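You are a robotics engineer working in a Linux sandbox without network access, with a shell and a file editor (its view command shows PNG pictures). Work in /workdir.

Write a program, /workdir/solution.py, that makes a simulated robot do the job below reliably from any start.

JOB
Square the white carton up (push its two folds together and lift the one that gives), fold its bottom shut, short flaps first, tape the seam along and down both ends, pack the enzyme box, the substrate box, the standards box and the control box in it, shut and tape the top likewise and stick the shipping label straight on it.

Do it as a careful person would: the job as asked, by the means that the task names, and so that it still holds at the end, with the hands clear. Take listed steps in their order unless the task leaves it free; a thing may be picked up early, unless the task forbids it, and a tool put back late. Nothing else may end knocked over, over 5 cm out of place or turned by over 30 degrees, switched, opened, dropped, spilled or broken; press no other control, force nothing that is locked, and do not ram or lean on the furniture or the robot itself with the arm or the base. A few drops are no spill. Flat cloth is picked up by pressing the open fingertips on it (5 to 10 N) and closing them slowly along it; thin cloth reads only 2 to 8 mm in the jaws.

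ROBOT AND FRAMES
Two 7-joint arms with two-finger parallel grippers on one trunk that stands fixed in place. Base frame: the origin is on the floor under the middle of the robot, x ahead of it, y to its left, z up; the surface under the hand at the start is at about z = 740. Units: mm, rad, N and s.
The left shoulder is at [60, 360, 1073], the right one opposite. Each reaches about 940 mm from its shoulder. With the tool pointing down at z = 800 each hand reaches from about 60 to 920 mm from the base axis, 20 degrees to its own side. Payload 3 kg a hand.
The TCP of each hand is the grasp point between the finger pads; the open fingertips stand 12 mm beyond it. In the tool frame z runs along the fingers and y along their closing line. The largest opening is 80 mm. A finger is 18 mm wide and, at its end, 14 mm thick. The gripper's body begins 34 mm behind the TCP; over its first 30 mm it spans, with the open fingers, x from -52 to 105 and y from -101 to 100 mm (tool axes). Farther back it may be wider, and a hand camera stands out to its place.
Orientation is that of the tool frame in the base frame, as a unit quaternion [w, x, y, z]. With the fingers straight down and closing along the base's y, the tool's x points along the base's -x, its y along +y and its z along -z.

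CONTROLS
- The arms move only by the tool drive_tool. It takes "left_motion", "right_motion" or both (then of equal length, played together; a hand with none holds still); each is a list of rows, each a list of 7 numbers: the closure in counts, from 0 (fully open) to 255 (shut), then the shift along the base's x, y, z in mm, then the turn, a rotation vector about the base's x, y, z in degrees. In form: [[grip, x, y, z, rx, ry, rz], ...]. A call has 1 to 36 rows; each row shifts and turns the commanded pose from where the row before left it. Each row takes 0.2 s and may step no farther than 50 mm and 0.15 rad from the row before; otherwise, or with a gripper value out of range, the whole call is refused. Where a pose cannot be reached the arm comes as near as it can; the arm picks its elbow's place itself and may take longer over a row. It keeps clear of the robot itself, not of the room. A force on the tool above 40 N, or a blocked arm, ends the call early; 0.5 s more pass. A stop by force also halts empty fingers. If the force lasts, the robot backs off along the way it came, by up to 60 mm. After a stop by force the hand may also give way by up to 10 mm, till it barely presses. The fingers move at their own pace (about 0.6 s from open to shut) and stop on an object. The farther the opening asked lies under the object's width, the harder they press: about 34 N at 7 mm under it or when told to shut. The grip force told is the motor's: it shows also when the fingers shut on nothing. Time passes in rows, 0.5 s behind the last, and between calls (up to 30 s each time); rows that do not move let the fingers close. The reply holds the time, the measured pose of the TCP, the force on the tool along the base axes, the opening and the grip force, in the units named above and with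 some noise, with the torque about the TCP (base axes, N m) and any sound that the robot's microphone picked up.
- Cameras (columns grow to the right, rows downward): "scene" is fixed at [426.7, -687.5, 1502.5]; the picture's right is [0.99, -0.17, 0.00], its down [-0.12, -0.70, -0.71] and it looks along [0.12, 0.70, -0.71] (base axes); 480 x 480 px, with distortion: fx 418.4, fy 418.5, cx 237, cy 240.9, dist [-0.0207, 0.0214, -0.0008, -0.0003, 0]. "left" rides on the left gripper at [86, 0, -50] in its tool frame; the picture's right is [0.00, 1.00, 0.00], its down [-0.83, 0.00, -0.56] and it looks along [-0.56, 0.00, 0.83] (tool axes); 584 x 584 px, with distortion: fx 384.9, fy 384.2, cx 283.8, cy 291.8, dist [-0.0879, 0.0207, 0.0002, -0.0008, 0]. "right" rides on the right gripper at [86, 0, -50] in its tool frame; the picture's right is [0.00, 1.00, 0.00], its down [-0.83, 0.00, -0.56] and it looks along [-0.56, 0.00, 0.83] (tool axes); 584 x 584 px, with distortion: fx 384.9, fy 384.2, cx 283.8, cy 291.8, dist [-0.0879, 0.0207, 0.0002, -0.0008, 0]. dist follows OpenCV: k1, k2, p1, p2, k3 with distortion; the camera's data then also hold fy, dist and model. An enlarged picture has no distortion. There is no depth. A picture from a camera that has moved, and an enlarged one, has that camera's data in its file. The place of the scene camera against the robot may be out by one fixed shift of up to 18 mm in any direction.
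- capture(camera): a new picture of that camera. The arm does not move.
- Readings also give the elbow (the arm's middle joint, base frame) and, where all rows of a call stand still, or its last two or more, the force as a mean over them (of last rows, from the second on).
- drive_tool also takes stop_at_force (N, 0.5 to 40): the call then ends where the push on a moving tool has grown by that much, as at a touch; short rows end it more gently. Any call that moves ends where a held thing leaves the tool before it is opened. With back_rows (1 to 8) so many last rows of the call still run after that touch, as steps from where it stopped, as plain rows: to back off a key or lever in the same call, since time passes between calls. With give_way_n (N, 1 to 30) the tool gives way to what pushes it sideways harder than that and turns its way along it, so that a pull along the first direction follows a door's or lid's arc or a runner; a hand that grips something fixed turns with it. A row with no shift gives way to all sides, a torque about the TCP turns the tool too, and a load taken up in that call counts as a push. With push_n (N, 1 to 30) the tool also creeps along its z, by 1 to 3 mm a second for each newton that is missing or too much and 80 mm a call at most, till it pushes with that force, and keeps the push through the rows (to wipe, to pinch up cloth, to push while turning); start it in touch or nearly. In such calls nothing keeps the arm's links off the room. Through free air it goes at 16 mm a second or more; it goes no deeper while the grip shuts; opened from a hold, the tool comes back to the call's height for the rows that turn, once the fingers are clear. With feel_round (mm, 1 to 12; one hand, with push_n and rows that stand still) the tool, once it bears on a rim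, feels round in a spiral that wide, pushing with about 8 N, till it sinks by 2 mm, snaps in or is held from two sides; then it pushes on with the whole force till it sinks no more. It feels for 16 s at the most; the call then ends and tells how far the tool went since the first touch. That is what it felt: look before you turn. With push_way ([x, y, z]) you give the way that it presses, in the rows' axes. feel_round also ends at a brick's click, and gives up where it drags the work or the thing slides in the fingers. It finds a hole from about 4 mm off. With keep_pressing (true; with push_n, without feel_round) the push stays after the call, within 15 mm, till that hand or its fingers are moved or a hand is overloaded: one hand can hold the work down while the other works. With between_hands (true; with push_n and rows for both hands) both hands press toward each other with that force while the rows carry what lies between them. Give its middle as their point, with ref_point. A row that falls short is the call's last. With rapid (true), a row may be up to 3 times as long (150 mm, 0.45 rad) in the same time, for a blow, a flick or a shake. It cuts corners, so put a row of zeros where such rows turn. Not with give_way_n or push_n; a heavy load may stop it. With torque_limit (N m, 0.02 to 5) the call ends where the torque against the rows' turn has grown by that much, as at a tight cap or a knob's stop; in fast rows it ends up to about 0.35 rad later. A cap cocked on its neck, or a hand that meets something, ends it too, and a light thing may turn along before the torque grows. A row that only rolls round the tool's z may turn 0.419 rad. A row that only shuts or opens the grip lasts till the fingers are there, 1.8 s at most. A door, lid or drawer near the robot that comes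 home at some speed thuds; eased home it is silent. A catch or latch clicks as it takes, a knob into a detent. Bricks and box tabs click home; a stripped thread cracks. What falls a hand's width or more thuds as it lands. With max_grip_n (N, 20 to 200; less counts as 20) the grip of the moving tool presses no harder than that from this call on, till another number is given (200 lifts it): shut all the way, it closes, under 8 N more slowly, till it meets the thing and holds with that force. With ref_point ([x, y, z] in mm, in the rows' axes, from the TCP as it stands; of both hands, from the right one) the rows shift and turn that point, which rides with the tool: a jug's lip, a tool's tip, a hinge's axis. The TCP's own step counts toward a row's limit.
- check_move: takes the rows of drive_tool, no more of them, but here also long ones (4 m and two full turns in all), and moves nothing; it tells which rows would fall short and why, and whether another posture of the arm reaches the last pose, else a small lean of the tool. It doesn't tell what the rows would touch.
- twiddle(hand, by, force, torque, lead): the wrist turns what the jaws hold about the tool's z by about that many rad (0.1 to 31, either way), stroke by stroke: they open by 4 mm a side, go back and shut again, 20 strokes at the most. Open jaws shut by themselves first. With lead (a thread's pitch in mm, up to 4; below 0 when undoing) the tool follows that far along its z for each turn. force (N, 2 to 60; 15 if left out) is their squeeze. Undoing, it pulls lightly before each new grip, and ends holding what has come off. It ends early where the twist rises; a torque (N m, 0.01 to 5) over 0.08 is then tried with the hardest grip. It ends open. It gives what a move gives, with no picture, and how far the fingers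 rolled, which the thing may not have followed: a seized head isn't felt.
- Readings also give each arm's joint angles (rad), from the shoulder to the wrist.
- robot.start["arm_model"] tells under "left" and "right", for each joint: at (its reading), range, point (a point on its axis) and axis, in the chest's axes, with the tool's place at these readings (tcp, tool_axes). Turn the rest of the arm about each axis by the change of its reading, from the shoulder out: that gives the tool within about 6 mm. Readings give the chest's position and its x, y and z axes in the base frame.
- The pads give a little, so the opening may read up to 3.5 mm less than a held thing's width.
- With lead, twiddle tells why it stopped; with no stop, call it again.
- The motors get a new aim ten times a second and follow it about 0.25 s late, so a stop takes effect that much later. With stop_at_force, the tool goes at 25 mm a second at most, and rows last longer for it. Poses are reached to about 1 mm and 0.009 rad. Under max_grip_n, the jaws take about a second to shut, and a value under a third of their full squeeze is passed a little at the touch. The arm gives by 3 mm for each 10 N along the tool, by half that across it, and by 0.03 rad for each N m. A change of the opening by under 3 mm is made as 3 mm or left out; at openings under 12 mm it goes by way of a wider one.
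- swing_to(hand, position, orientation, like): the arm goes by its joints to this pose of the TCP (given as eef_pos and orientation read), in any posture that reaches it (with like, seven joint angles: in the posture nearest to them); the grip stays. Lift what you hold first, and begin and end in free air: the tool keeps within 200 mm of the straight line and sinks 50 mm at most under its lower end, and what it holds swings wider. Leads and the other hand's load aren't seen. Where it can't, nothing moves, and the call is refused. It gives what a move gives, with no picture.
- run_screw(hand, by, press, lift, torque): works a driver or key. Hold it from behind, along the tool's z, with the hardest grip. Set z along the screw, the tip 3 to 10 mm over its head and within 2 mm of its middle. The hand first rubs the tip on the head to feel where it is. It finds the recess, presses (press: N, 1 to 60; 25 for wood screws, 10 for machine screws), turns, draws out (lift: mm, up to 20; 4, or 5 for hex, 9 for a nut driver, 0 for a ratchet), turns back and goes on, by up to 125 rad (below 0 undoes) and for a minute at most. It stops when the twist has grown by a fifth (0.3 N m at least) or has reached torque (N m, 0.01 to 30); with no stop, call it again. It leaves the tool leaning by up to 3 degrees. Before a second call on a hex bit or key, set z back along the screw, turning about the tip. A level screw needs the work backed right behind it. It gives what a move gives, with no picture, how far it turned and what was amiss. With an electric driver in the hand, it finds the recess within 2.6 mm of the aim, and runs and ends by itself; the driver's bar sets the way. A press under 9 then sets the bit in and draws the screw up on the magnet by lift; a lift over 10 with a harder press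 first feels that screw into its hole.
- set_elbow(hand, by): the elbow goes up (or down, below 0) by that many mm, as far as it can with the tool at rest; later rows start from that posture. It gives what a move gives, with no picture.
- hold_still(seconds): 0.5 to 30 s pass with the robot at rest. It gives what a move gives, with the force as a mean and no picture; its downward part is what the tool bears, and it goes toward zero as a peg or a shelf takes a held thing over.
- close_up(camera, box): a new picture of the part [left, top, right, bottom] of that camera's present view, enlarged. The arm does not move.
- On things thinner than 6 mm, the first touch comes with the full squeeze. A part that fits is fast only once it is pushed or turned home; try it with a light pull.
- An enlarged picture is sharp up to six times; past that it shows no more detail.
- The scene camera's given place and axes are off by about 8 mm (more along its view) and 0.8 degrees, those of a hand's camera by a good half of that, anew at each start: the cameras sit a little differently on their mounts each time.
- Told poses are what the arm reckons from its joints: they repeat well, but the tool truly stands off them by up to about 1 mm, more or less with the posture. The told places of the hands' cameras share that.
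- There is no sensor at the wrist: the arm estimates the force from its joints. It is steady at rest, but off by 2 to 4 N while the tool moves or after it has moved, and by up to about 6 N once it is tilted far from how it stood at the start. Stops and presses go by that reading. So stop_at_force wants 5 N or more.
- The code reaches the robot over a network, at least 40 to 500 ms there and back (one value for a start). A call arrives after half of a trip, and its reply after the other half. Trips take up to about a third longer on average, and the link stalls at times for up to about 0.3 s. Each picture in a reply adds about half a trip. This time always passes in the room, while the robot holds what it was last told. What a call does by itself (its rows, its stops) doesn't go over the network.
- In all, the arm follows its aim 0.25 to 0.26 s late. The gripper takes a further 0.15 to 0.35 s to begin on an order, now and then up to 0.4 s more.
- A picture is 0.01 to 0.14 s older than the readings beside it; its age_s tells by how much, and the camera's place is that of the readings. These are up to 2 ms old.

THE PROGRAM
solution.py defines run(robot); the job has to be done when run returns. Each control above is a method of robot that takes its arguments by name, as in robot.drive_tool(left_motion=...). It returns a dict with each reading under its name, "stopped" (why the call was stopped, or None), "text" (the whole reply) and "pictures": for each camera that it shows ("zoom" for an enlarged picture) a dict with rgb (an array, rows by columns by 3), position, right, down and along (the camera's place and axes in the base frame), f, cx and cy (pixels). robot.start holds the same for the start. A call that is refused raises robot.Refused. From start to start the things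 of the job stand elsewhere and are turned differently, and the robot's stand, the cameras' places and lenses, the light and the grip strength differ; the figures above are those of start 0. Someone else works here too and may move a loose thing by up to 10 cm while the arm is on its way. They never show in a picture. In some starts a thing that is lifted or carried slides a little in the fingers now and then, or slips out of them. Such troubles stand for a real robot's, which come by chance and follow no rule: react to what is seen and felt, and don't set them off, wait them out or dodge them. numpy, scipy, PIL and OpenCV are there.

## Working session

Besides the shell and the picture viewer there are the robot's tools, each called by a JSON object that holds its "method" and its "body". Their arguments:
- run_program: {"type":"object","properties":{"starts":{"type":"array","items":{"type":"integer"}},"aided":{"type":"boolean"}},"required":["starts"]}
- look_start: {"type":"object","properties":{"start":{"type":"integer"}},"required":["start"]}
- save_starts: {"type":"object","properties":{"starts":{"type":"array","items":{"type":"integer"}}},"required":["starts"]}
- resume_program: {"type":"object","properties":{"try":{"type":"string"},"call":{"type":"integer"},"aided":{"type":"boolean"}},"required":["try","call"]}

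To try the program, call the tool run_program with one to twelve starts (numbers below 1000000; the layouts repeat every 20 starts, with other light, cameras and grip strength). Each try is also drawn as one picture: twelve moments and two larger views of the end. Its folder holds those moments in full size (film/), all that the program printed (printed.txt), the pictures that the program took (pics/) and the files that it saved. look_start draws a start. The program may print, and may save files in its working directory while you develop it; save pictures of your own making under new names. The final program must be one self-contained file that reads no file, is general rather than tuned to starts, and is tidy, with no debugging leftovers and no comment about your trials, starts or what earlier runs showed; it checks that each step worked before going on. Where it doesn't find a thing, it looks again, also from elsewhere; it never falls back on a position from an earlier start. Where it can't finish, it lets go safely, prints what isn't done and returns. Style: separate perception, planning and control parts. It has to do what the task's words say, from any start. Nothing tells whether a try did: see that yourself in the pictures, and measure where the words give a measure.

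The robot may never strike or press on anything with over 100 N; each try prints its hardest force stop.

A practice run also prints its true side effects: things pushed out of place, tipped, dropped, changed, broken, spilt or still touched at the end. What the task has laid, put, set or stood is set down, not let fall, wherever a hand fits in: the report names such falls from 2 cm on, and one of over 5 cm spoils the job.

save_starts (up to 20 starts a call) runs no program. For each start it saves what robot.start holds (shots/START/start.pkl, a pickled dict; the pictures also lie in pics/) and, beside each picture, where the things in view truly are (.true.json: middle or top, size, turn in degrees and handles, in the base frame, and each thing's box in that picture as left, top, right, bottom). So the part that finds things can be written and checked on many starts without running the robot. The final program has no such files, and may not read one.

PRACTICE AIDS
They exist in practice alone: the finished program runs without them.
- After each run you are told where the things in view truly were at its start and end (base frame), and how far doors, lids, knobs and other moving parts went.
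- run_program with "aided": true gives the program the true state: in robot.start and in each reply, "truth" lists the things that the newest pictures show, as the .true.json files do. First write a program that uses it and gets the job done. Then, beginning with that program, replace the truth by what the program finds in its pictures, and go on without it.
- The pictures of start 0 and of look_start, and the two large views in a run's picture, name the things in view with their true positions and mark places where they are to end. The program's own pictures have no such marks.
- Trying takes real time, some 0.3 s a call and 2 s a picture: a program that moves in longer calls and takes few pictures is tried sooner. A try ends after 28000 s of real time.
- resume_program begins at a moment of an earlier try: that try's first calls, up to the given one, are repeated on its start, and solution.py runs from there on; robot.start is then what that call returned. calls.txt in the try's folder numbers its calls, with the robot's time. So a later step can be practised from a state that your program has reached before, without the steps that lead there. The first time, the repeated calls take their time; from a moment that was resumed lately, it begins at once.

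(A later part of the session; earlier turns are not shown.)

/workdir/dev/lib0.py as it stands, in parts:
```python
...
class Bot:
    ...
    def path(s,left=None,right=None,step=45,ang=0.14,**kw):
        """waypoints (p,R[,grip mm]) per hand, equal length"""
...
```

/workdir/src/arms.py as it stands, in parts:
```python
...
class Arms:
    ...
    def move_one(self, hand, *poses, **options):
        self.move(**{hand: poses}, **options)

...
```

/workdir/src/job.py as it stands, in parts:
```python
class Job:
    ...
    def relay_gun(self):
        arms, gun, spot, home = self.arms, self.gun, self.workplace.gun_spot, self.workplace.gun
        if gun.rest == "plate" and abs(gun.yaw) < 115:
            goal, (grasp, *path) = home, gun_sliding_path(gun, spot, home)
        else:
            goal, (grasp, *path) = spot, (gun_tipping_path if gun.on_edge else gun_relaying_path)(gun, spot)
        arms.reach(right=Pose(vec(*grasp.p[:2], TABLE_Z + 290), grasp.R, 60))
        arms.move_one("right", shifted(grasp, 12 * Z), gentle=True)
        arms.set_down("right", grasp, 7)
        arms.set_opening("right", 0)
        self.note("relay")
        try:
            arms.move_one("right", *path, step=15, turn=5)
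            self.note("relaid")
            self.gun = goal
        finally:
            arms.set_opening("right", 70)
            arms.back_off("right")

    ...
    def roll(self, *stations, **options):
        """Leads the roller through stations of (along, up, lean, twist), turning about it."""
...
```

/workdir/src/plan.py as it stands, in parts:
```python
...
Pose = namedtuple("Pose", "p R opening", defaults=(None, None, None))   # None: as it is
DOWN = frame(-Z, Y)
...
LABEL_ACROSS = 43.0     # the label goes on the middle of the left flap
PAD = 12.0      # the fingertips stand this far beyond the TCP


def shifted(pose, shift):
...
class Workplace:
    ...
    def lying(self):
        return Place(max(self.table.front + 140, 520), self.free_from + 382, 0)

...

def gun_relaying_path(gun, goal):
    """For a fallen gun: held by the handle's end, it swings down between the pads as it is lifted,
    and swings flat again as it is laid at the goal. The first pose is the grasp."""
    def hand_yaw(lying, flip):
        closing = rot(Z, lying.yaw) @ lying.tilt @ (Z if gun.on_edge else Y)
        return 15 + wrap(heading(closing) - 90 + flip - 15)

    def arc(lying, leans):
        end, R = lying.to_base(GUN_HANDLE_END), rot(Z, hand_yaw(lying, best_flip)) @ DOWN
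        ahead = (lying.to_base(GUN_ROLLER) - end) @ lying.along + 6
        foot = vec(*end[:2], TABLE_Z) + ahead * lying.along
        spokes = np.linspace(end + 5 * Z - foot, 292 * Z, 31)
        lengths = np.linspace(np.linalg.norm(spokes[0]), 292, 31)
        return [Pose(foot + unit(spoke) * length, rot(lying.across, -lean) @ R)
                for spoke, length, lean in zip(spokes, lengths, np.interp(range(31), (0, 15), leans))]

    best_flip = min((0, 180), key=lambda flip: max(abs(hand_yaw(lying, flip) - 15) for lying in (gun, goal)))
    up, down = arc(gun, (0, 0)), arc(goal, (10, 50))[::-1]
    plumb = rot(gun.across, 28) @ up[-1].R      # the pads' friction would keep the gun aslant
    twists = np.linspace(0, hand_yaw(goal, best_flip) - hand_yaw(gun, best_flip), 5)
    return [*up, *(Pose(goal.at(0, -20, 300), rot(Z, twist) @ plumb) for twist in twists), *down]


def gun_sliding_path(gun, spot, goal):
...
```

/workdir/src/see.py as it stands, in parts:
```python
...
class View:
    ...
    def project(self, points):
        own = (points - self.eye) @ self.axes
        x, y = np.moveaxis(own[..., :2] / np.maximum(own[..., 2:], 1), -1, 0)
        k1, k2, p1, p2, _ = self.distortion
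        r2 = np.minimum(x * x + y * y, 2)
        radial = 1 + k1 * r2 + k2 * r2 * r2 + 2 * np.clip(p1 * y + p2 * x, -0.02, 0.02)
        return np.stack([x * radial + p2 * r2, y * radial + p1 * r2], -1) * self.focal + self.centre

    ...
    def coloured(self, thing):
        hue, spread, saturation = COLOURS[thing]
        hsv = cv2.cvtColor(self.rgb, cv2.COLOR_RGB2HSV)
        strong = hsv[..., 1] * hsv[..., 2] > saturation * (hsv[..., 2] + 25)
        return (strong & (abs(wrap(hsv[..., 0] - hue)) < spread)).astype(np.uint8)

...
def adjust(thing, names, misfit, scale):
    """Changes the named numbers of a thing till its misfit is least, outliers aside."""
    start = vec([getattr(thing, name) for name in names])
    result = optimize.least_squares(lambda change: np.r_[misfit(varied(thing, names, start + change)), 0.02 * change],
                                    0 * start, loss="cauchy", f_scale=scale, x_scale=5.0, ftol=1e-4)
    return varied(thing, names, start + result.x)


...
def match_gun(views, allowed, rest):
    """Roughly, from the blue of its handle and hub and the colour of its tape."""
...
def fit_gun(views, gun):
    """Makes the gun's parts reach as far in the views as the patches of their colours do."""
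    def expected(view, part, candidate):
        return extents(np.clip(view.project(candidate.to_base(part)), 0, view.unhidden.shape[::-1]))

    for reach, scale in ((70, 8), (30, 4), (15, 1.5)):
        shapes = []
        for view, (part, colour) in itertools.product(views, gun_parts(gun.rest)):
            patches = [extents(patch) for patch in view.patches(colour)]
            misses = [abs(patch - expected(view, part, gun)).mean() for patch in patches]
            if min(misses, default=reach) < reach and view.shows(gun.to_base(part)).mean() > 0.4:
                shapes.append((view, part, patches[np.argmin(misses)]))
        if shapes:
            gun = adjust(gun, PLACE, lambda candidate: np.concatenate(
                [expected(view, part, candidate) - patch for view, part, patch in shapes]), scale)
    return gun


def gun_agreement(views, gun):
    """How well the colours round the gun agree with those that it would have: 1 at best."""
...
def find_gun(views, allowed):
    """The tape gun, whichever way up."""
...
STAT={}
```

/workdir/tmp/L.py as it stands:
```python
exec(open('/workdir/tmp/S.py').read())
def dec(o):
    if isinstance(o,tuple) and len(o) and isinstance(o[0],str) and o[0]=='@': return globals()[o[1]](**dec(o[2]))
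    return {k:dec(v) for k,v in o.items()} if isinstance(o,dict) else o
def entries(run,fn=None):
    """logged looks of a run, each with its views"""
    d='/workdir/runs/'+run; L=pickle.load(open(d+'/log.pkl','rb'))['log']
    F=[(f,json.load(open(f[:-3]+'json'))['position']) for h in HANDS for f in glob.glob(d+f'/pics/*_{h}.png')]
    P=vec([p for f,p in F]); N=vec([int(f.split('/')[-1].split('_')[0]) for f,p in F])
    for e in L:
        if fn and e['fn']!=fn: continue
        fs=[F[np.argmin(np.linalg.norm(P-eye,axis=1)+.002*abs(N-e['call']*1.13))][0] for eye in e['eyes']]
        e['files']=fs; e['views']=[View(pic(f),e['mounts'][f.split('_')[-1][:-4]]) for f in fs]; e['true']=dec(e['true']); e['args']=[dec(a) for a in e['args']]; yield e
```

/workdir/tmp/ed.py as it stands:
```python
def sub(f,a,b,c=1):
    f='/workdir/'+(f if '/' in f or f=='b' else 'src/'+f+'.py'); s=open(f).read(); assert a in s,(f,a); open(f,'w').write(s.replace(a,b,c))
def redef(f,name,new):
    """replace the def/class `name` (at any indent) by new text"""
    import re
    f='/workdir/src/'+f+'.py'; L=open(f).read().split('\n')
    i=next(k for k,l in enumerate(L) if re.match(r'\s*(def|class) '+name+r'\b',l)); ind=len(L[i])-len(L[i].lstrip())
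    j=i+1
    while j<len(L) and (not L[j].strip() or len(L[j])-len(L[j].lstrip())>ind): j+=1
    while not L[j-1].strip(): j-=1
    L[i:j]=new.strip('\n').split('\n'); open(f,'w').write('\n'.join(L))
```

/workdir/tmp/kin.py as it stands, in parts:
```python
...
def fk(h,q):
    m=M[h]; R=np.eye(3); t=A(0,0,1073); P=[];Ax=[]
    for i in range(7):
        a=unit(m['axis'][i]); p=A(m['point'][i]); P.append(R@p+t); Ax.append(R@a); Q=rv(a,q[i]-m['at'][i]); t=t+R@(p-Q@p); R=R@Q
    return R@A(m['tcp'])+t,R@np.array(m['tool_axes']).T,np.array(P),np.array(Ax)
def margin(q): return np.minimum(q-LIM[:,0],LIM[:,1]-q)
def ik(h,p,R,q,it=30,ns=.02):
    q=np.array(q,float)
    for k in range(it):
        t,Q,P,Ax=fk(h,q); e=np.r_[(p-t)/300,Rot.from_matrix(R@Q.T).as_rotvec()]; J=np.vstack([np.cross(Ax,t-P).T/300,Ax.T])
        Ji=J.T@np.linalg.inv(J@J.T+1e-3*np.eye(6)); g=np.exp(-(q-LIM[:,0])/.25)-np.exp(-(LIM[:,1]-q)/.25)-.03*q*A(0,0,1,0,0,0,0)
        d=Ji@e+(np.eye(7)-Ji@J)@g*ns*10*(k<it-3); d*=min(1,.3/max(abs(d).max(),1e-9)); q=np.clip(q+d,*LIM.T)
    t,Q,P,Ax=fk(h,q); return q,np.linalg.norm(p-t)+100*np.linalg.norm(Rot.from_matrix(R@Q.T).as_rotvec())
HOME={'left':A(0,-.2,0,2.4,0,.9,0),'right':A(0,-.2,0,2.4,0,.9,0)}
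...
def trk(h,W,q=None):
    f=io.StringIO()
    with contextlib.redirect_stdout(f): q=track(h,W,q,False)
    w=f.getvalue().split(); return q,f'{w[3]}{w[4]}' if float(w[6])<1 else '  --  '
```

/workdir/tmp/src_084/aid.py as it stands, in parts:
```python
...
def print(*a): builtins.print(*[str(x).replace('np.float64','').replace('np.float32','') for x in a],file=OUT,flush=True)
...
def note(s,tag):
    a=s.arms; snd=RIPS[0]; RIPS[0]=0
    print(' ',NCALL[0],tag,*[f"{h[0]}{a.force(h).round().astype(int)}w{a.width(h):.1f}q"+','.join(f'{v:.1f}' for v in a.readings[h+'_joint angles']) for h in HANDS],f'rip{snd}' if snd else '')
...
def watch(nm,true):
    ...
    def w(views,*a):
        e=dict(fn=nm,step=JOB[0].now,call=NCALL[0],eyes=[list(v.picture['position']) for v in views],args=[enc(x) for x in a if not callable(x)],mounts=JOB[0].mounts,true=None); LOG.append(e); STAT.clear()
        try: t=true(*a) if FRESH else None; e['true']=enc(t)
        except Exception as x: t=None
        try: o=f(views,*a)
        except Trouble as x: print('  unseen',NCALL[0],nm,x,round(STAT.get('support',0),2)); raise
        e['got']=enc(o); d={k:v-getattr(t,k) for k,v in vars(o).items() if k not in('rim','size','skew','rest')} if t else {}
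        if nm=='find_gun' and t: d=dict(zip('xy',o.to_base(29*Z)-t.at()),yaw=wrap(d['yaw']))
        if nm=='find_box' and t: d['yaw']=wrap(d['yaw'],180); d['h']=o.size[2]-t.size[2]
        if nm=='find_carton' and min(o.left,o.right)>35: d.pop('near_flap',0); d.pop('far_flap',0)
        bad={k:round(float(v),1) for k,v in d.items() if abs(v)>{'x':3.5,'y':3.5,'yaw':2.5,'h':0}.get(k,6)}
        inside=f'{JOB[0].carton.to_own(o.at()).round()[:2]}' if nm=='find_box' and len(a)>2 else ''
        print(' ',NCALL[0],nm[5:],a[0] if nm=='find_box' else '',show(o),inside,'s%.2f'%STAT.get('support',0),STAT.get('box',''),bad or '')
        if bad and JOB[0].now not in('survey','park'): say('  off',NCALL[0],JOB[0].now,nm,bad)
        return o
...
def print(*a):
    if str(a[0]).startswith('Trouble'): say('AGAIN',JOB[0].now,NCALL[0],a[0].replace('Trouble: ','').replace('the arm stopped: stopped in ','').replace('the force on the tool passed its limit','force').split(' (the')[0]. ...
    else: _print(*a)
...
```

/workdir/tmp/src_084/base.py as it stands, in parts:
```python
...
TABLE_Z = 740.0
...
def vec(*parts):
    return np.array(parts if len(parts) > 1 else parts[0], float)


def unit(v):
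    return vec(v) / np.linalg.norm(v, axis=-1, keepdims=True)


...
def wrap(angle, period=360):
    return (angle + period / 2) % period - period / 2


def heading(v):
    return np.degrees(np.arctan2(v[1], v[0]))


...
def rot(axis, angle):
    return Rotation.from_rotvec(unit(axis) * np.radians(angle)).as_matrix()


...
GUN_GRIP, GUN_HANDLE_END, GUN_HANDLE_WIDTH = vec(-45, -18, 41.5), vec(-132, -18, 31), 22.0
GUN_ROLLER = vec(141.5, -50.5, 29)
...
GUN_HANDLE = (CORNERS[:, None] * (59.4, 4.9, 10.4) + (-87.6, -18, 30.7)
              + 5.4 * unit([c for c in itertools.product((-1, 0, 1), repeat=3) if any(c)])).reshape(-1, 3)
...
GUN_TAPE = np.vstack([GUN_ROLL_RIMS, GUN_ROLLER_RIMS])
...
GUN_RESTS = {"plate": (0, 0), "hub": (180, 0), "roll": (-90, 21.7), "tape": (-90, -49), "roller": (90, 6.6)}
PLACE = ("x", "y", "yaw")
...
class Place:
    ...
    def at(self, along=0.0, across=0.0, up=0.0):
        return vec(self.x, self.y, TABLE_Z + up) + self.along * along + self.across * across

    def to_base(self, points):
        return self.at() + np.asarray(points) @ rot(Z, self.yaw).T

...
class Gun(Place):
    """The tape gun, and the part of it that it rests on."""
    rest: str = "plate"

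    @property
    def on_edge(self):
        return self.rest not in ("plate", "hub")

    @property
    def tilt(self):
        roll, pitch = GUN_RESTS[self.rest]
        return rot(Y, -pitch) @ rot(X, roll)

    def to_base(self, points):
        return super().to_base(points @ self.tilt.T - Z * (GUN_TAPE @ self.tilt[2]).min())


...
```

```bash
cd /workdir && cat > tmp/t55.py <<'EOF'
exec(open('/workdir/tmp/L.py').read())
ims=[]
for e in entries('088_start55','find_gun'):
    if e['call'] not in (227,247,250): continue
    print(e['call'],e['true'],e['files'])
    for f in e['files']:
        t=f[:-3]+'true.json'
        if os.path.exists(t): print([x for x in json.load(open(t)) if 'gun' in x['name']])
    V=e['views']
    for rest in ('roll','tape'):
        m=match_gun(V,lambda p:np.ones(p.shape[:-1],bool)&(p[...,0]<850),rest); g=fit_gun(V,m); print(rest,m,g,gun_agreement(V,g))
    if e['call']==227: g=dec(e['got'])
    for v in V:
        im=np.clip(v.rgb,0,255).astype(np.uint8)[...,::-1].copy()
        for c,col in (('gun',(255,0,255)),('tape',(0,255,255))):
            cs,_=cv2.findContours(v.coloured(c),cv2.RETR_LIST,cv2.CHAIN_APPROX_NONE); cv2.drawContours(im,cs,-1,col,1)
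        for part,col in ((GUN_HANDLE,(0,255,0)),(GUN_TAPE,(0,0,255))):
            cv2.polylines(im,[cv2.convexHull(v.project(g.to_base(part)).astype(np.int32))],True,col,1)
        c=np.clip(v.project(g.at(up=60)).astype(int),150,434); ims.append(cv2.resize(im[c[1]-150:c[1]+150,c[0]-150:c[0]+150],(450,450)))
cv2.imwrite('/workdir/tmp/m1.jpg',np.vstack([np.hstack(ims[0::2]),np.hstack(ims[1::2])]))
EOF
python3 tmp/t55.py
```

```text
227 Gun(x=701.0, y=-112.0, yaw=175.0, rest='plate') ['/workdir/runs/088_start55/pics/266_left.png', '/workdir/runs/088_start55/pics/267_right.png']
roll Gun(x=np.float64(704.0), y=np.float64(-104.0), yaw=-172, rest='roll') Gun(x=703.0171495233877, y=-82.47485603558363, yaw=-183.38366776716038, rest='roll') 0.5870094246781666
tape Gun(x=np.float64(724.0), y=np.float64(-104.0), yaw=-164, rest='tape') Gun(x=692.2051952969163, y=-82.57622222012688, yaw=-210.25560565286304, rest='tape') 0.261510990640729
247 Gun(x=655.0, y=-111.0, yaw=177.0, rest='plate') ['/workdir/runs/088_start55/pics/287_left.png', '/workdir/runs/088_start55/pics/288_right.png']
roll Gun(x=np.float64(592.0), y=np.float64(-84.0), yaw=168, rest='roll') Gun(x=666.3455917423726, y=-95.96698898476777, yaw=167.2449229466512, rest='roll') 0.39695103952478594
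tape Gun(x=np.float64(572.0), y=np.float64(-88.0), yaw=172, rest='tape') Gun(x=641.4149998859609, y=-74.26722873282313, yaw=192.26074524609837, rest='tape') 0.643877175417909
250 Gun(x=655.0, y=-111.0, yaw=177.0, rest='plate') ['/workdir/runs/088_start55/pics/291_left.png', '/workdir/runs/088_start55/pics/292_right.png']
roll Gun(x=np.float64(580.0), y=np.float64(-88.0), yaw=168, rest='roll') Gun(x=664.8352249019368, y=-116.22124697340848, yaw=163.86398415909025, rest='roll') 0.24949917439836314
tape Gun(x=np.float64(576.0), y=np.float64(-88.0), yaw=172, rest='tape') Gun(x=661.4141457598821, y=-72.4483725460813, yaw=187.9997792203433, rest='tape') 0.38599533856163504
```

View /workdir/tmp/m1.jpg

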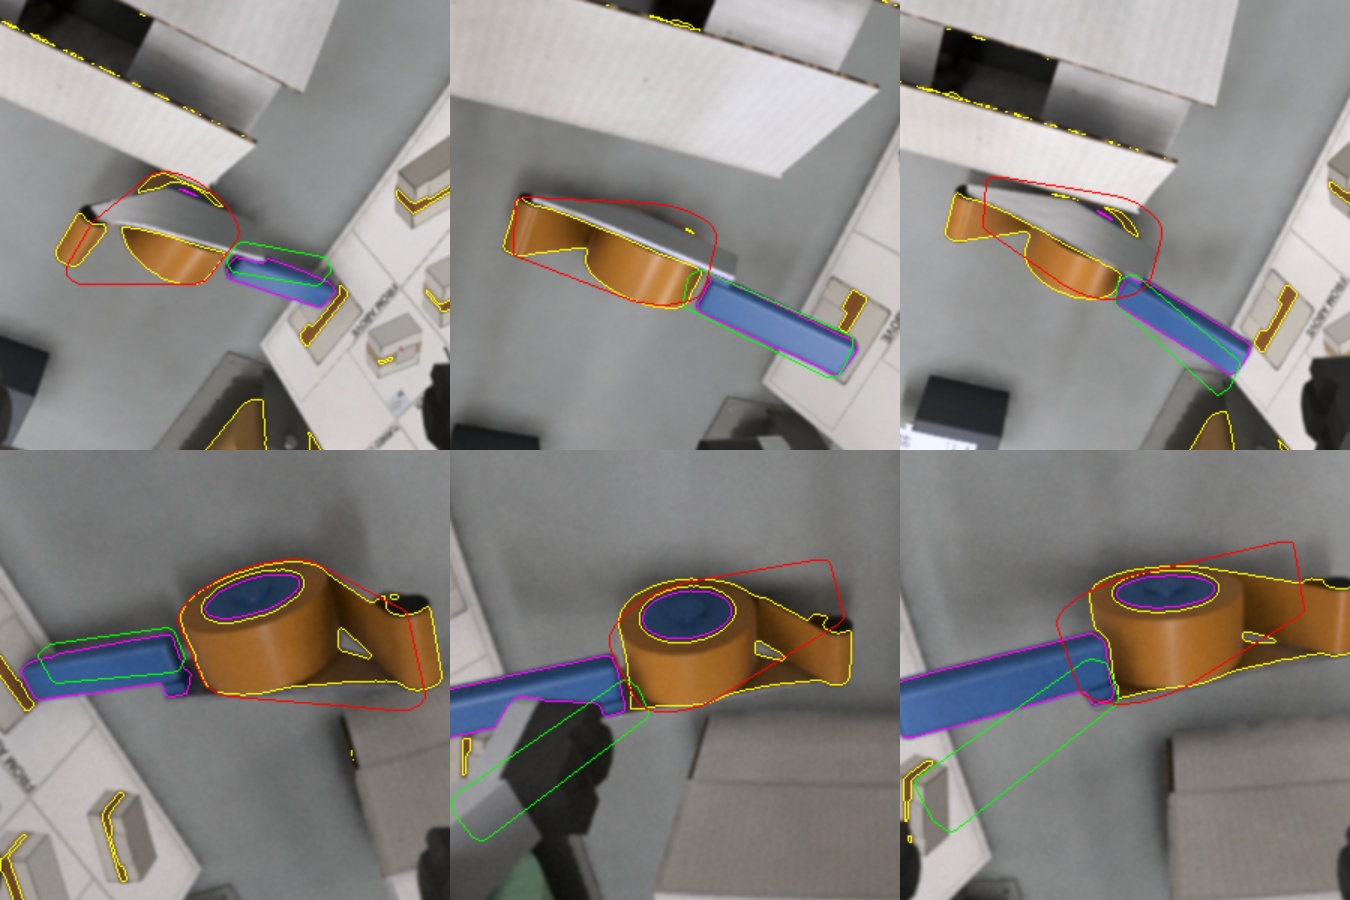

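```bash
cd /workdir && cat > tmp/t55b.py <<'EOF'
exec(open('/workdir/tmp/L.py').read())
for e in entries('088_start55','find_gun'):
    if e['call'] not in (227,247,250): continue
    V=e['views']; print(e['call'],e['true'])
    for pitch in (21.7,10,0,-10,-20,-30,-40,-49):
        GUN_RESTS['tape']=(-90,pitch)
        m=match_gun(V,lambda p:np.ones(p.shape[:-1],bool)&(p[...,0]<850),'tape'); g=fit_gun(V,m); print(pitch,'%.0f %.0f %.0f'%(m.x,m.y,m.yaw),'%.0f %.0f %.0f'%(g.x,g.y,g.yaw),round(gun_agreement(V,g),2),g.to_base(GUN_HANDLE_END))
m=pickle.load(open('/workdir/runs/088_start55/log.pkl','rb'))['marks']; print(m['tape1']['state']['workplace'])
EOF
python3 tmp/t55b.py
```

```text
227 Gun(x=701.0, y=-112.0, yaw=175.0, rest='plate')
21.7 704 -104 -172 703 -82 -183 0.59 [ 830.26 -121.05  756.86]
10 704 -104 -172 704 -83 -185 0.78 [ 833.65 -125.38  791.23]
0 704 -104 -172 703 -83 -187 0.59 [ 830.08 -129.42  820.97]
-10 704 -104 -172 702 -84 -190 0.49 [ 822.02 -136.66  849.81]
-20 696 -100 -172 709 -87 -201 0.47 [ 807.72 -158.16  876.9 ]
-30 696 -100 -168 702 -89 -209 0.44 [ 778.88 -167.85  901.4 ]
-40 724 -104 -164 697 -97 -215 0.43 [ 752.35 -173.52  922.83]
-49 724 -104 -164 692 -83 -210 0.26 [ 739.65 -146.14  938.72]
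247 Gun(x=655.0, y=-111.0, yaw=177.0, rest='plate')
21.7 592 -84 168 666 -96 167 0.39 [ 785.61 -154.75  756.86]
10 596 -88 172 669 -90 168 0.45 [ 792.57 -149.39  791.23]
0 592 -84 168 666 -87 170 0.49 [ 790.99 -140.16  820.97]
-10 584 -76 168 661 -85 173 0.59 [ 783.5  -131.67  849.81]
-20 576 -84 172 659 -83 176 0.79 [ 775.12 -121.73  876.9 ]
-30 576 -88 168 655 -80 179 0.84 [ 759.9  -111.44  901.4 ]
-40 572 -88 172 647 -78 185 0.75 [ 739.06 -100.81  922.83]
-49 572 -88 172 641 -74 192 0.64 [719.35 -89.05 938.72]
250 Gun(x=655.0, y=-111.0, yaw=177.0, rest='plate')
21.7 580 -88 168 665 -116 164 0.25 [ 780.43 -181.94  756.86]
10 584 -88 168 665 -102 160 0.32 [ 779.2  -177.63  791.23]
0 584 -88 168 665 -93 160 0.37 [ 777.53 -168.53  820.97]
-10 580 -88 168 666 -88 167 0.46 [ 782.77 -146.59  849.81]
-20 576 -88 168 657 -80 181 0.73 [ 775.48 -109.6   876.9 ]
-30 580 -88 168 657 -82 176 0.79 [ 760.14 -121.1   901.4 ]
-40 568 -92 172 658 -77 185 0.51 [ 749.68 -100.11  922.83]
-49 576 -88 172 661 -72 188 0.39 [738.03 -92.99 938.72]
('@', 'Workplace', {'table': ('@', 'Table', {'front': np.float64(304.0), 'left': np.float64(548.0), 'leaflet_foot': ('@', 'Place', {'x': np.float64(804.0), 'y': np.float64(-52.0), 'yaw': 0})}), 'gun': ('@', 'Gun', {'x': 508.7853421820764, 'y': -314.5988110276105, 'yaw': -0.019407320172490472, 'rest': 'plate'})})
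```

```bash
cd /workdir && cp -r src tmp/src_088 && python3 - <<'EOF'
exec(open('/workdir/tmp/ed.py').read())
sub('base','''    """The tape gun, and the part of it that it rests on."""
    rest: str = "plate"
''','''    """The tape gun, the part of it that it rests on, and how far it has rocked on its roll."""
    rest: str = "plate"
    rock: float = 0.0
''')
sub('base','return rot(Y, -pitch) @ rot(X, roll)','return rot(Y, -pitch - self.rock) @ rot(X, roll)')
sub('see','''    for reach, scale in ((70, 8), (30, 4), (15, 1.5)):
        shapes = []''','''    names = (*PLACE, "rock") if gun.on_edge and len(views) > 1 else PLACE
    for reach, scale in ((70, 8), (30, 4), (15, 1.5)):
        shapes = []''')
sub('see','gun = adjust(gun, PLACE, lambda','gun = adjust(gun, names, lambda')
redef('plan','gun_relaying_path','''
def gun_relaying_path(gun, goal):
    """For a fallen gun: held by the handle's end, it swings down between the pads as it is lifted,
    and swings flat again as it is laid at the goal. The first pose is the grasp."""
    def hand_yaw(lying, flip):
        closing = rot(Z, lying.yaw) @ lying.tilt @ (Z if gun.on_edge else Y)
        return WRIST_MIDDLE + wrap(heading(closing) - 90 + flip - WRIST_MIDDLE)

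    def arc(lying, leans):
        end, R = lying.to_base(GUN_HANDLE_END), rot(Z, hand_yaw(lying, best_flip)) @ DOWN
        ahead = (lying.to_base(GUN_ROLLER) - end) @ lying.along + 6
        foot = vec(*end[:2], TABLE_Z) + ahead * lying.along
        spokes = np.linspace(end + 5 * Z - foot, 292 * Z, 31)
        lengths = np.linspace(np.linalg.norm(spokes[0]), 292, 31)
        return [Pose(foot + unit(spoke) * length, rot(lying.across, -lean) @ R)
                for spoke, length, lean in zip(spokes, lengths, np.interp(range(31), (0, 15), leans))]

    best_flip = 0 if abs(hand_yaw(gun, 0) - WRIST_MIDDLE) < 135 else 180
    up, down = arc(gun, (0, 0)), arc(goal, (10, 50))[::-1]
    plumb = rot(gun.across, 28) @ up[-1].R      # the pads' friction would keep the gun aslant
    twists = np.linspace(0, hand_yaw(goal, best_flip) - hand_yaw(gun, best_flip), 5)
    return [*up, *(Pose(goal.at(0, -20, 300), rot(Z, twist) @ plumb) for twist in twists), *down]
''')
sub('plan','''PAD = 12.0      # the fingertips stand this far beyond the TCP
''','''PAD = 12.0              # the fingertips stand this far beyond the TCP
WRIST_MIDDLE = 65.0     # the right hand's yaw in the middle of its range
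''')
sub('job','''        arms.reach(right=Pose(vec(*grasp.p[:2], TABLE_Z + 290), grasp.R, 60))
''','''        above = Pose(vec(*grasp.p[:2], TABLE_Z + 290), grasp.R, 60)
        arms.move_one("right", Pose(R=rot(Z, WRIST_MIDDLE) @ DOWN), above, exact=False)
        arms.reach(right=above)
''')
sub('aid',"('rim','size','skew','rest')","('rim','size','skew','rest','rock')")
EOF
cat > tmp/t55c.py <<'EOF'
exec(open('/workdir/tmp/L.py').read())
for run,calls in (('088_start55',(188,227,247,250,268)),('088_start42',(339,342,377))):
  for e in entries(run,'find_gun'):
    if e['call'] not in calls: continue
    try: g=find_gun(e['views'],lambda p:(p[...,0]<850)&(p[...,0]>300)&(p[...,1]<200)); print(e['call'],e['true'],'%.0f %.0f %.0f %s %.0f'%(g.x,g.y,g.yaw,g.rest,g.rock),g.to_base(GUN_HANDLE_END),{k:float(v) for k,v in STAT['box'].items()})
    except NotSeen: print(e['call'],'unseen',STAT['box'])
EOF
python3 tmp/t55c.py
cat > tmp/k_relay.py <<'EOF'
import sys; sys.path.insert(0,'/workdir/tmp')
import kin
exec(open('/workdir/tmp/S.py').read())
for spot in ((635,-50),(530,-60),(500,-235),(650,-255)):
  for rest in ('plate','hub','roll'):
    out=[]
    for yaw in (-160,-136,-115,-90,-72,-60,0,40,90,110,160,180):
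        gun=Gun(530,spot[1]-20,yaw,rest); goal=Gun(*spot,0)
        P=(gun_tipping_path if gun.on_edge else gun_relaying_path)(gun,goal)
        W=[(vec(480,-432,1080),DOWN),(vec(480,-432,1080),rot(Z,65)@DOWN),(vec(*P[0].p[:2],1030),P[0].R)]+[(p.p,p.R) for p in P[0:31:5]+P[31:36]+P[36:67:5]+P[67::3]]
        q,s=kin.trk('right',W); out.append(s)
    print(spot,rest.ljust(5),*out)
EOF
python3 tmp/k_relay.py
```

```text
188 Gun(x=701.0, y=-112.0, yaw=175.0, rest='plate', rock=0.0) 704 -84 176 roll -9 [ 834.51 -124.42  783.75] {'plate': 0.27, 'hub': 0.18, 'roll': 0.69, 'tape': 0.68, 'roller': 0.31}
227 Gun(x=701.0, y=-112.0, yaw=175.0, rest='plate', rock=0.0) 704 -84 175 roll -9 [ 834.02 -125.08  784.4 ] {'plate': 0.34, 'hub': 0.24, 'roll': 0.8, 'tape': 0.8, 'roller': 0.43}
247 Gun(x=655.0, y=-111.0, yaw=177.0, rest='plate', rock=0.0) 658 -82 178 tape 24 [ 769.04 -117.4   889.13] {'plate': 0.25, 'hub': 0.2, 'roll': 0.21, 'tape': 0.86, 'roller': 0.41}
250 Gun(x=655.0, y=-111.0, yaw=177.0, rest='plate', rock=0.0) 657 -81 178 tape 23 [ 766.82 -116.97  891.73] {'plate': 0.25, 'hub': 0.2, 'roll': 0.25, 'tape': 0.85, 'roller': 0.5}
268 Gun(x=655.0, y=-111.0, yaw=177.0, rest='plate', rock=0.0) 657 -81 178 tape 23 [ 766.94 -116.47  891.99] {'plate': 0.23, 'hub': 0.15, 'roll': 0.78, 'tape': 0.79, 'roller': 0.45}
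339 Gun(x=544.0, y=-118.0, yaw=-136.0, rest='plate', rock=0.0) 523 -98 -136 roll 0 [636.85 -29.32 756.86] {'plate': 0.26, 'hub': 0.25, 'roll': 0.82, 'tape': 0.46, 'roller': 0.59}
342 Gun(x=544.0, y=-118.0, yaw=-136.0, rest='plate', rock=0.0) 524 -97 -136 roll -0 [637.67 -28.76 757.75] {'plate': 0.26, 'hub': 0.21, 'roll': 0.7, 'tape': 0.7, 'roller': 0.23}
377 Gun(x=544.0, y=-118.0, yaw=-136.0, rest='plate', rock=0.0) 524 -97 -136 roll -0 [637.95 -28.86 757.99] {'plate': 0.29, 'hub': 0.33, 'roll': 0.81, 'tape': 0.81, 'roller': 0.36}
(635, -50) plate 0.48j4 0.45j4 0.51j4 0.58j4 0.56j4 0.14j7   --   0.23j7 0.35j6 0.35j6 0.35j6 0.35j6
(635, -50) hub     --   0.20j7 0.34j6 0.34j6 0.34j6 0.34j6 0.35j6 0.37j4 0.56j4 0.60j4   --     --  
(635, -50) roll  0.07j6 0.06j6 0.05j6 0.05j6 0.05j6   --   0.05j6 0.02j6   --     --     --     --  
(530, -60) plate 0.46j4 0.44j4 0.47j4 0.47j4 0.47j4   --     --     --     --     --     --     --  
(530, -60) hub     --     --     --     --     --     --     --   0.35j4 0.47j4 0.47j4   --     --  
(530, -60) roll    --     --     --     --     --   0.10j5   --     --   0.10j5 0.10j5   --     --  
(500, -235) plate 0.21j4 0.22j4 0.23j4 0.23j4 0.23j4   --     --     --     --     --     --     --  
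(500, -235) hub     --     --     --     --     --     --     --   0.18j4 0.22j4 0.23j4   --     --  
(500, -235) roll    --     --     --     --     --     --     --     --     --     --     --     --  
(650, -255) plate 0.03j6 0.04j6 0.04j6 0.04j6 0.04j6 0.03j6 0.02j6 0.04j6 0.04j6 0.04j6 0.04j6 0.04j6
(650, -255) hub   0.04j6 0.04j6 0.04j6 0.04j6 0.04j6 0.04j6 0.04j6 0.02j6 0.03j6 0.03j6 0.01j6 0.03j6
(650, -255) roll    --     --     --     --     --   0.27j6 0.18j4 0.16j4 0.28j6 0.28j6 0.28j6 0.28j6
```

```bash
cd /workdir && cat > tmp/k_relay.py <<'EOF'
import sys; sys.path.insert(0,'/workdir/tmp')
import kin
exec(open('/workdir/tmp/S.py').read())
def tr(W):
    q=kin.HOME['right']; p0,R0,_,_=kin.fk('right',q); worst=(0,0,0)
    for i,(p,R) in W:
        v=Rotation.from_matrix(R@R0.T).as_rotvec(); n=int(max(np.linalg.norm(p-p0)/30,np.linalg.norm(v)/.12))+1
        for k in range(1,n+1):
            q,e=kin.ik('right',p0+(p-p0)*k/n,Rotation.from_rotvec(v*k/n).as_matrix()@R0,q,8)
            if e>1: q,e=kin.ik('right',p0+(p-p0)*k/n,Rotation.from_rotvec(v*k/n).as_matrix()@R0,q,20,0)
            worst=max(worst,(e,i,kin.margin(q).argmin()+1))
    return '    ok    ' if worst[0]<3 else '%3.0f@%02dj%d  '%worst
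for spot in ((635,-50),(530,-60),(500,-235),(650,-255)):
  for rest in ('plate','hub','roll'):
    out=[]
    for yaw in (-160,-136,-90,-60,0,90,160,180):
        gun=Gun(530,spot[1]-20,yaw,rest); goal=Gun(*spot,0)
        P=(gun_tipping_path if gun.on_edge else gun_relaying_path)(gun,goal); I=list(range(len(P)))
        W=[(-3,(vec(480,-432,1080),DOWN)),(-2,(vec(480,-432,1080),rot(Z,65)@DOWN)),(-1,(vec(*P[0].p[:2],1030),P[0].R))]+[(i,P[i][:2]) for i in I[0:31:5]+I[31:36]+I[36:67:5]+I[67::3]]
        out.append(tr(W))
    print(spot,rest.ljust(5),*out)
EOF
python3 tmp/k_relay.py
```

```text
(635, -50) plate     ok         ok         ok       4@51j7       ok       4@51j7     4@51j7     4@51j7  
(635, -50) hub       ok         ok       3@51j7     4@51j7     3@51j7       ok         ok         ok    
(635, -50) roll      ok         ok         ok       7@76j6     5@76j6     7@76j6     7@76j6     7@76j6  
(530, -60) plate     ok         ok         ok      19@51j7    20@51j7    19@51j7    19@51j7    19@51j7  
(530, -60) hub    20@51j7    20@51j7    20@51j7    20@51j7    20@51j7       ok      20@51j7    20@51j7  
(530, -60) roll      ok         ok         ok         ok         ok         ok         ok         ok    
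(500, -235) plate     ok         ok         ok      37@56j4    35@56j4    32@56j4    35@56j4    35@56j4  
(500, -235) hub    36@56j4    35@56j4    35@56j4    35@56j4    35@56j4       ok      31@56j4    31@56j4  
(500, -235) roll   87@76j6    87@76j6    87@76j6       ok         ok         ok         ok         ok    
(650, -255) plate     ok         ok         ok         ok         ok         ok         ok         ok    
(650, -255) hub       ok         ok         ok         ok         ok         ok         ok         ok    
(650, -255) roll      ok         ok         ok         ok       3@76j6       ok         ok         ok    
```

```bash
cd /workdir && python3 - <<'EOF'
exec(open('/workdir/tmp/ed.py').read())
sub('job','''            arms.move_one("right", *path, step=15, turn=5)
            self.note("relaid")''','''            arms.move_one("right", *path, step=15, turn=5, exact=False)
            self.note("relaid")''')
EOF
./b && python3 tmp/smoke.py 2>&1 | tail -5
```

```text
smoke ok 557
```

{"method": "run_program", "body": {"starts": [56,57,58,59,60,61,62,63,64,65,66,67], "aided": true}}

```text
start 56: the program ran to its end; ended at 1495 s after 616 calls; force stops 0; side effects: none; picture: runs/089_start56/film.png
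truly, at the start (base frame, mm): white carton middle [461.0, 32.0, 742.0], turned -72.0 degrees; enzyme box middle [596.0, 233.0, 758.0], turned -70.0 degrees; white carton inside top [418.0, 18.0, 828.0], turned -72.0 degrees; substrate box middle [706.0, 419.0, 759.0], turned 120.0 degrees; standards box middle [699.0, 258.0, 757.0], turned 46.0 degrees; control box middle [442.0, 305.0, 756.0], turned -153.0 degrees; shipping label middle [415.0, -490.0, 815.0], turned -124.0 degrees; white carton back top flap middle [603.0, -101.0, 752.0], turned to 0.0 degrees (shut 90.0, open 0.0); blue tape gun middle [610.0, -289.0, 769.0], turned 1.0 degrees; white carton back wall middle [513.0, -130.0, 752.0], turned to 178.0 degrees (shut 90.0, open 0.0); leaflet middle [893.0, -68.0, 873.0], turned -94.0 degrees; white carton back bottom flap middle [424.0, -159.0, 752.0], turned to 0.0 degrees (shut 90.0, open 0.0); white carton front top flap middle [550.0, 61.0, 742.0], turned to 0.0 degrees (shut 90.0, open 0.0); white carton left top flap middle [536.0, 93.0, 749.0], turned to 0.0 degrees (shut 90.0, open 0.0); white carton left wall middle [450.0, 65.0, 749.0], turned to 2.0 degrees (shut 90.0, open 0.0); white carton front bottom flap middle [372.0, 3.0, 742.0], turned to 0.0 degrees (shut 90.0, open 0.0)
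truly, at the end (base frame, mm): white carton middle [517.0, 152.0, 792.0], turned 0.0 degrees; shipping label middle [523.0, 108.0, 845.0], turned -90.0 degrees; label feeder middle [436.0, -504.0, 777.0], turned -124.0 degrees; blue tape gun middle [610.0, -292.0, 769.0], turned 0.0 degrees; white carton front top flap middle [517.0, 109.0, 843.0], turned to 90.3 degrees (shut 90.0, open 0.0); white carton left top flap middle [440.0, 67.0, 839.0], turned to 90.0 degrees (shut 90.0, open 0.0)
truly, parts that move: white carton back top flap turns from 90 (shut) to 0 (open) degrees: 0 at the start, -86.4 to 90.3 on the way, 90.1 at the end; white carton back wall turns from 90 (shut) to 0 (open) degrees: 178 at the start, 45 to 178 on the way, 91.3 at the end; white carton back bottom flap turns from 90 (shut) to 0 (open) degrees: 0 at the start, -85.8 to 90.3 on the way, 90.1 at the end; white carton front top flap turns from 90 (shut) to 0 (open) degrees: 0 at the start, -86.2 to 90.3 on the way, 90.3 at the end; white carton left top flap turns from 90 (shut) to 0 (open) degrees: 0 at the start, -36.5 to 121.4 on the way, 90 at the end; white carton left wall turns from 90 (shut) to 0 (open) degrees: 2 at the start, 2 to 135 on the way, 88.7 at the end; white carton front bottom flap turns from 90 (shut) to 0 (open) degrees: 0 at the start, -85.6 to 90.3 on the way, 90.1 at the end; white carton right wall turns from 90 (shut) to 0 (open) degrees: 2 at the start, 2 to 135 on the way, 88.7 at the end
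AGAIN enzyme 271 the enzyme box isn't in the fingers.
label [  3.4  43.1 105. ] 0.3 [844.0, 845.0]

start 57: the program ran to its end; ended at 1579 s after 626 calls; force stops 0; side effects: none; picture: runs/089_start57/film.png
truly, at the start (base frame, mm): white carton middle [576.0, 72.0, 742.0], turned -106.0 degrees; enzyme box middle [745.0, 268.0, 758.0], turned 99.0 degrees; white carton inside top [534.0, 85.0, 828.0], turned -106.0 degrees; substrate box middle [609.0, 460.0, 759.0], turned 34.0 degrees; standards box middle [744.0, 433.0, 757.0], turned -77.0 degrees; control box middle [664.0, 315.0, 756.0], turned 9.0 degrees; shipping label middle [527.0, -496.0, 815.0], turned -91.0 degrees; white carton back top flap middle [618.0, -117.0, 752.0], turned to 0.0 degrees (shut 90.0, open 0.0); white carton back wall middle [528.0, -91.0, 752.0], turned to 178.0 degrees (shut 90.0, open 0.0); white carton back bottom flap middle [438.0, -64.0, 752.0], turned to 0.0 degrees (shut 90.0, open 0.0); white carton right bottom flap middle [432.0, -99.0, 745.0], turned to -0.0 degrees (shut 90.0, open 0.0); white carton front top flap middle [666.0, 46.0, 742.0], turned to 0.0 degrees (shut 90.0, open 0.0); blue tape gun middle [622.0, -318.0, 769.0], turned -3.0 degrees; white carton left top flap middle [673.0, 81.0, 749.0], turned to 0.0 degrees (shut 90.0, open 0.0); white carton left wall middle [586.0, 106.0, 749.0], turned to 2.0 degrees (shut 90.0, open 0.0); white carton front bottom flap middle [486.0, 99.0, 742.0], turned to 0.0 degrees (shut 90.0, open 0.0)
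truly, at the end (base frame, mm): white carton middle [458.0, 76.0, 792.0], turned 77.0 degrees; shipping label middle [503.0, 73.0, 845.0], turned -13.0 degrees; label feeder middle [553.0, -496.0, 777.0], turned -91.0 degrees; blue tape gun middle [624.0, -323.0, 769.0], turned -3.0 degrees; white carton right top flap middle [563.0, 135.0, 839.0], turned to 90.5 degrees (shut 90.0, open 0.0); white carton right wall middle [572.0, 177.0, 792.0], turned to 87.8 degrees (shut 90.0, open 0.0); white carton front top flap middle [500.0, 66.0, 843.0], turned to 90.2 degrees (shut 90.0, open 0.0)
truly, parts that move: white carton back top flap turns from 90 (shut) to 0 (open) degrees: 0 at the start, -86.5 to 90.3 on the way, 90.1 at the end; white carton back wall turns from 90 (shut) to 0 (open) degrees: 178 at the start, 45 to 178 on the way, 92.2 at the end; white carton back bottom flap turns from 90 (shut) to 0 (open) degrees: 0 at the start, -86.4 to 90.3 on the way, 90 at the end; white carton right bottom flap turns from 90 (shut) to 0 (open) degrees: -0 at the start, -0 to 149.6 on the way, 89.7 at the end; white carton front top flap turns from 90 (shut) to 0 (open) degrees: 0 at the start, -86.1 to 90.3 on the way, 90.2 at the end; white carton left top flap turns from 90 (shut) to 0 (open) degrees: 0 at the start, -36.1 to 120.8 on the way, 90 at the end; white carton left wall turns from 90 (shut) to 0 (open) degrees: 2 at the start, 2 to 135 on the way, 87.8 at the end; white carton front bottom flap turns from 90 (shut) to 0 (open) degrees: 0 at the start, -85.6 to 90.3 on the way, 90 at the end
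AGAIN standards 365 row 2 (left hand): the force on the tool changed by as much as was asked
label [  3.3  42.1 105. ] 0.3 [844.0, 845.0]

start 58: the program ran to its end; ended at 576 s after 197 calls; force stops 0; side effects: none; picture: runs/089_start58/film.png
truly, at the start (base frame, mm): white carton middle [489.0, 163.0, 742.0], turned -87.0 degrees; enzyme box middle [667.0, 262.0, 758.0], turned 76.0 degrees; white carton inside top [444.0, 161.0, 828.0], turned -87.0 degrees; substrate box middle [551.0, 453.0, 759.0], turned 168.0 degrees; standards box middle [717.0, 26.0, 757.0], turned 63.0 degrees; control box middle [760.0, 227.0, 756.0], turned 70.0 degrees; shipping label middle [517.0, -406.0, 815.0], turned -64.0 degrees; white carton back wall middle [499.0, -6.0, 752.0], turned to 178.0 degrees (shut 90.0, open 0.0); white carton right wall middle [501.0, -42.0, 745.0], turned to 2.0 degrees (shut 90.0, open 0.0); white carton back bottom flap middle [405.0, -12.0, 752.0], turned to 0.0 degrees (shut 90.0, open 0.0); white carton right bottom flap middle [411.0, -47.0, 745.0], turned to -0.0 degrees (shut 90.0, open 0.0); white carton back top flap middle [593.0, -1.0, 752.0], turned to 0.0 degrees (shut 90.0, open 0.0); white carton right top flap middle [591.0, -36.0, 745.0], turned to -0.0 degrees (shut 90.0, open 0.0); blue tape gun middle [575.0, -188.0, 769.0], turned -15.0 degrees; white carton left top flap middle [577.0, 204.0, 749.0], turned to 0.0 degrees (shut 90.0, open 0.0); white carton left wall middle [487.0, 198.0, 749.0], turned to 2.0 degrees (shut 90.0, open 0.0)
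truly, at the end (base frame, mm): white carton middle [484.0, -60.0, 769.0], turned -52.0 degrees; enzyme box middle [654.0, 597.0, 758.0], turned 100.0 degrees; white carton inside top [451.0, -73.0, 860.0], turned -52.0 degrees; substrate box middle [569.0, 601.0, 759.0], turned -80.0 degrees; standards box middle [402.0, 599.0, 757.0], turned 100.0 degrees; control box middle [486.0, 598.0, 756.0], turned 100.0 degrees; shipping label middle [517.0, -406.0, 815.0], turned -64.0 degrees; white carton back bottom flap middle [429.0, -107.0, 954.0], turned to -1.1 degrees (shut 90.0, open 0.0); white carton back wall middle [503.0, -51.0, 942.0], turned to 97.7 degrees (shut 90.0, open 0.0); white carton back top flap middle [577.0, 6.0, 930.0], turned to 0.1 degrees (shut 90.0, open 0.0); white carton right bottom flap middle [497.0, -205.0, 879.0], turned to -0.0 degrees (shut 90.0, open 0.0); white carton right wall middle [568.0, -151.0, 869.0], turned to 82.3 degrees (shut 90.0, open 0.0); white carton right top flap middle [639.0, -97.0, 858.0], turned to 0.0 degrees (shut 90.0, open 0.0); white carton left top flap middle [490.0, 94.0, 832.0], turned to -0.0 degrees (shut 90.0, open 0.0); white carton left wall middle [419.0, 40.0, 843.0], turned to 82.3 degrees (shut 90.0, open 0.0); white carton left bottom flap middle [348.0, -14.0, 854.0], turned to -0.0 degrees (shut 90.0, open 0.0)
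truly, parts that move: white carton back wall turns from 90 (shut) to 0 (open) degrees: 178 at the start, 45 to 178 on the way, 97.7 at the end; white carton right wall turns from 90 (shut) to 0 (open) degrees: 2 at the start, 2 to 135 on the way, 82.3 at the end; white carton back bottom flap turns from 90 (shut) to 0 (open) degrees: 0 at the start, -1.1 to 0.1 on the way, -1.1 at the end; white carton right bottom flap turns from 90 (shut) to 0 (open) degrees: -0 at the start, -0 to -0 on the way, -0 at the end; white carton back top flap turns from 90 (shut) to 0 (open) degrees: 0 at the start, 0 to 0.1 on the way, 0.1 at the end; white carton right top flap turns from 90 (shut) to 0 (open) degrees: -0 at the start, -0 to -0 on the way, 0 at the end; white carton left top flap turns from 90 (shut) to 0 (open) degrees: 0 at the start, 0 to 0 on the way, -0 at the end; white carton left wall turns from 90 (shut) to 0 (open) degrees: 2 at the start, 2 to 135 on the way, 82.3 at the end
AGAIN stand 117 the right hand fell 21 mm short.
AGAIN stand 128 the carton isn't to be seen.
AGAIN stand 140 the carton isn't to be seen.
AGAIN stand 151 the carton isn't to be seen.
AGAIN stand 162 the carton isn't to be seen.
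AGAIN stand 173 the carton isn't to be seen.
AGAIN stand 185 the carton isn't to be seen.
AGAIN stand 196 the carton isn't to be seen.
FAILED stand

start 59: the program ran to its end; ended at 1342 s after 611 calls; force stops 0; side effects: none; picture: runs/089_start59/film.png
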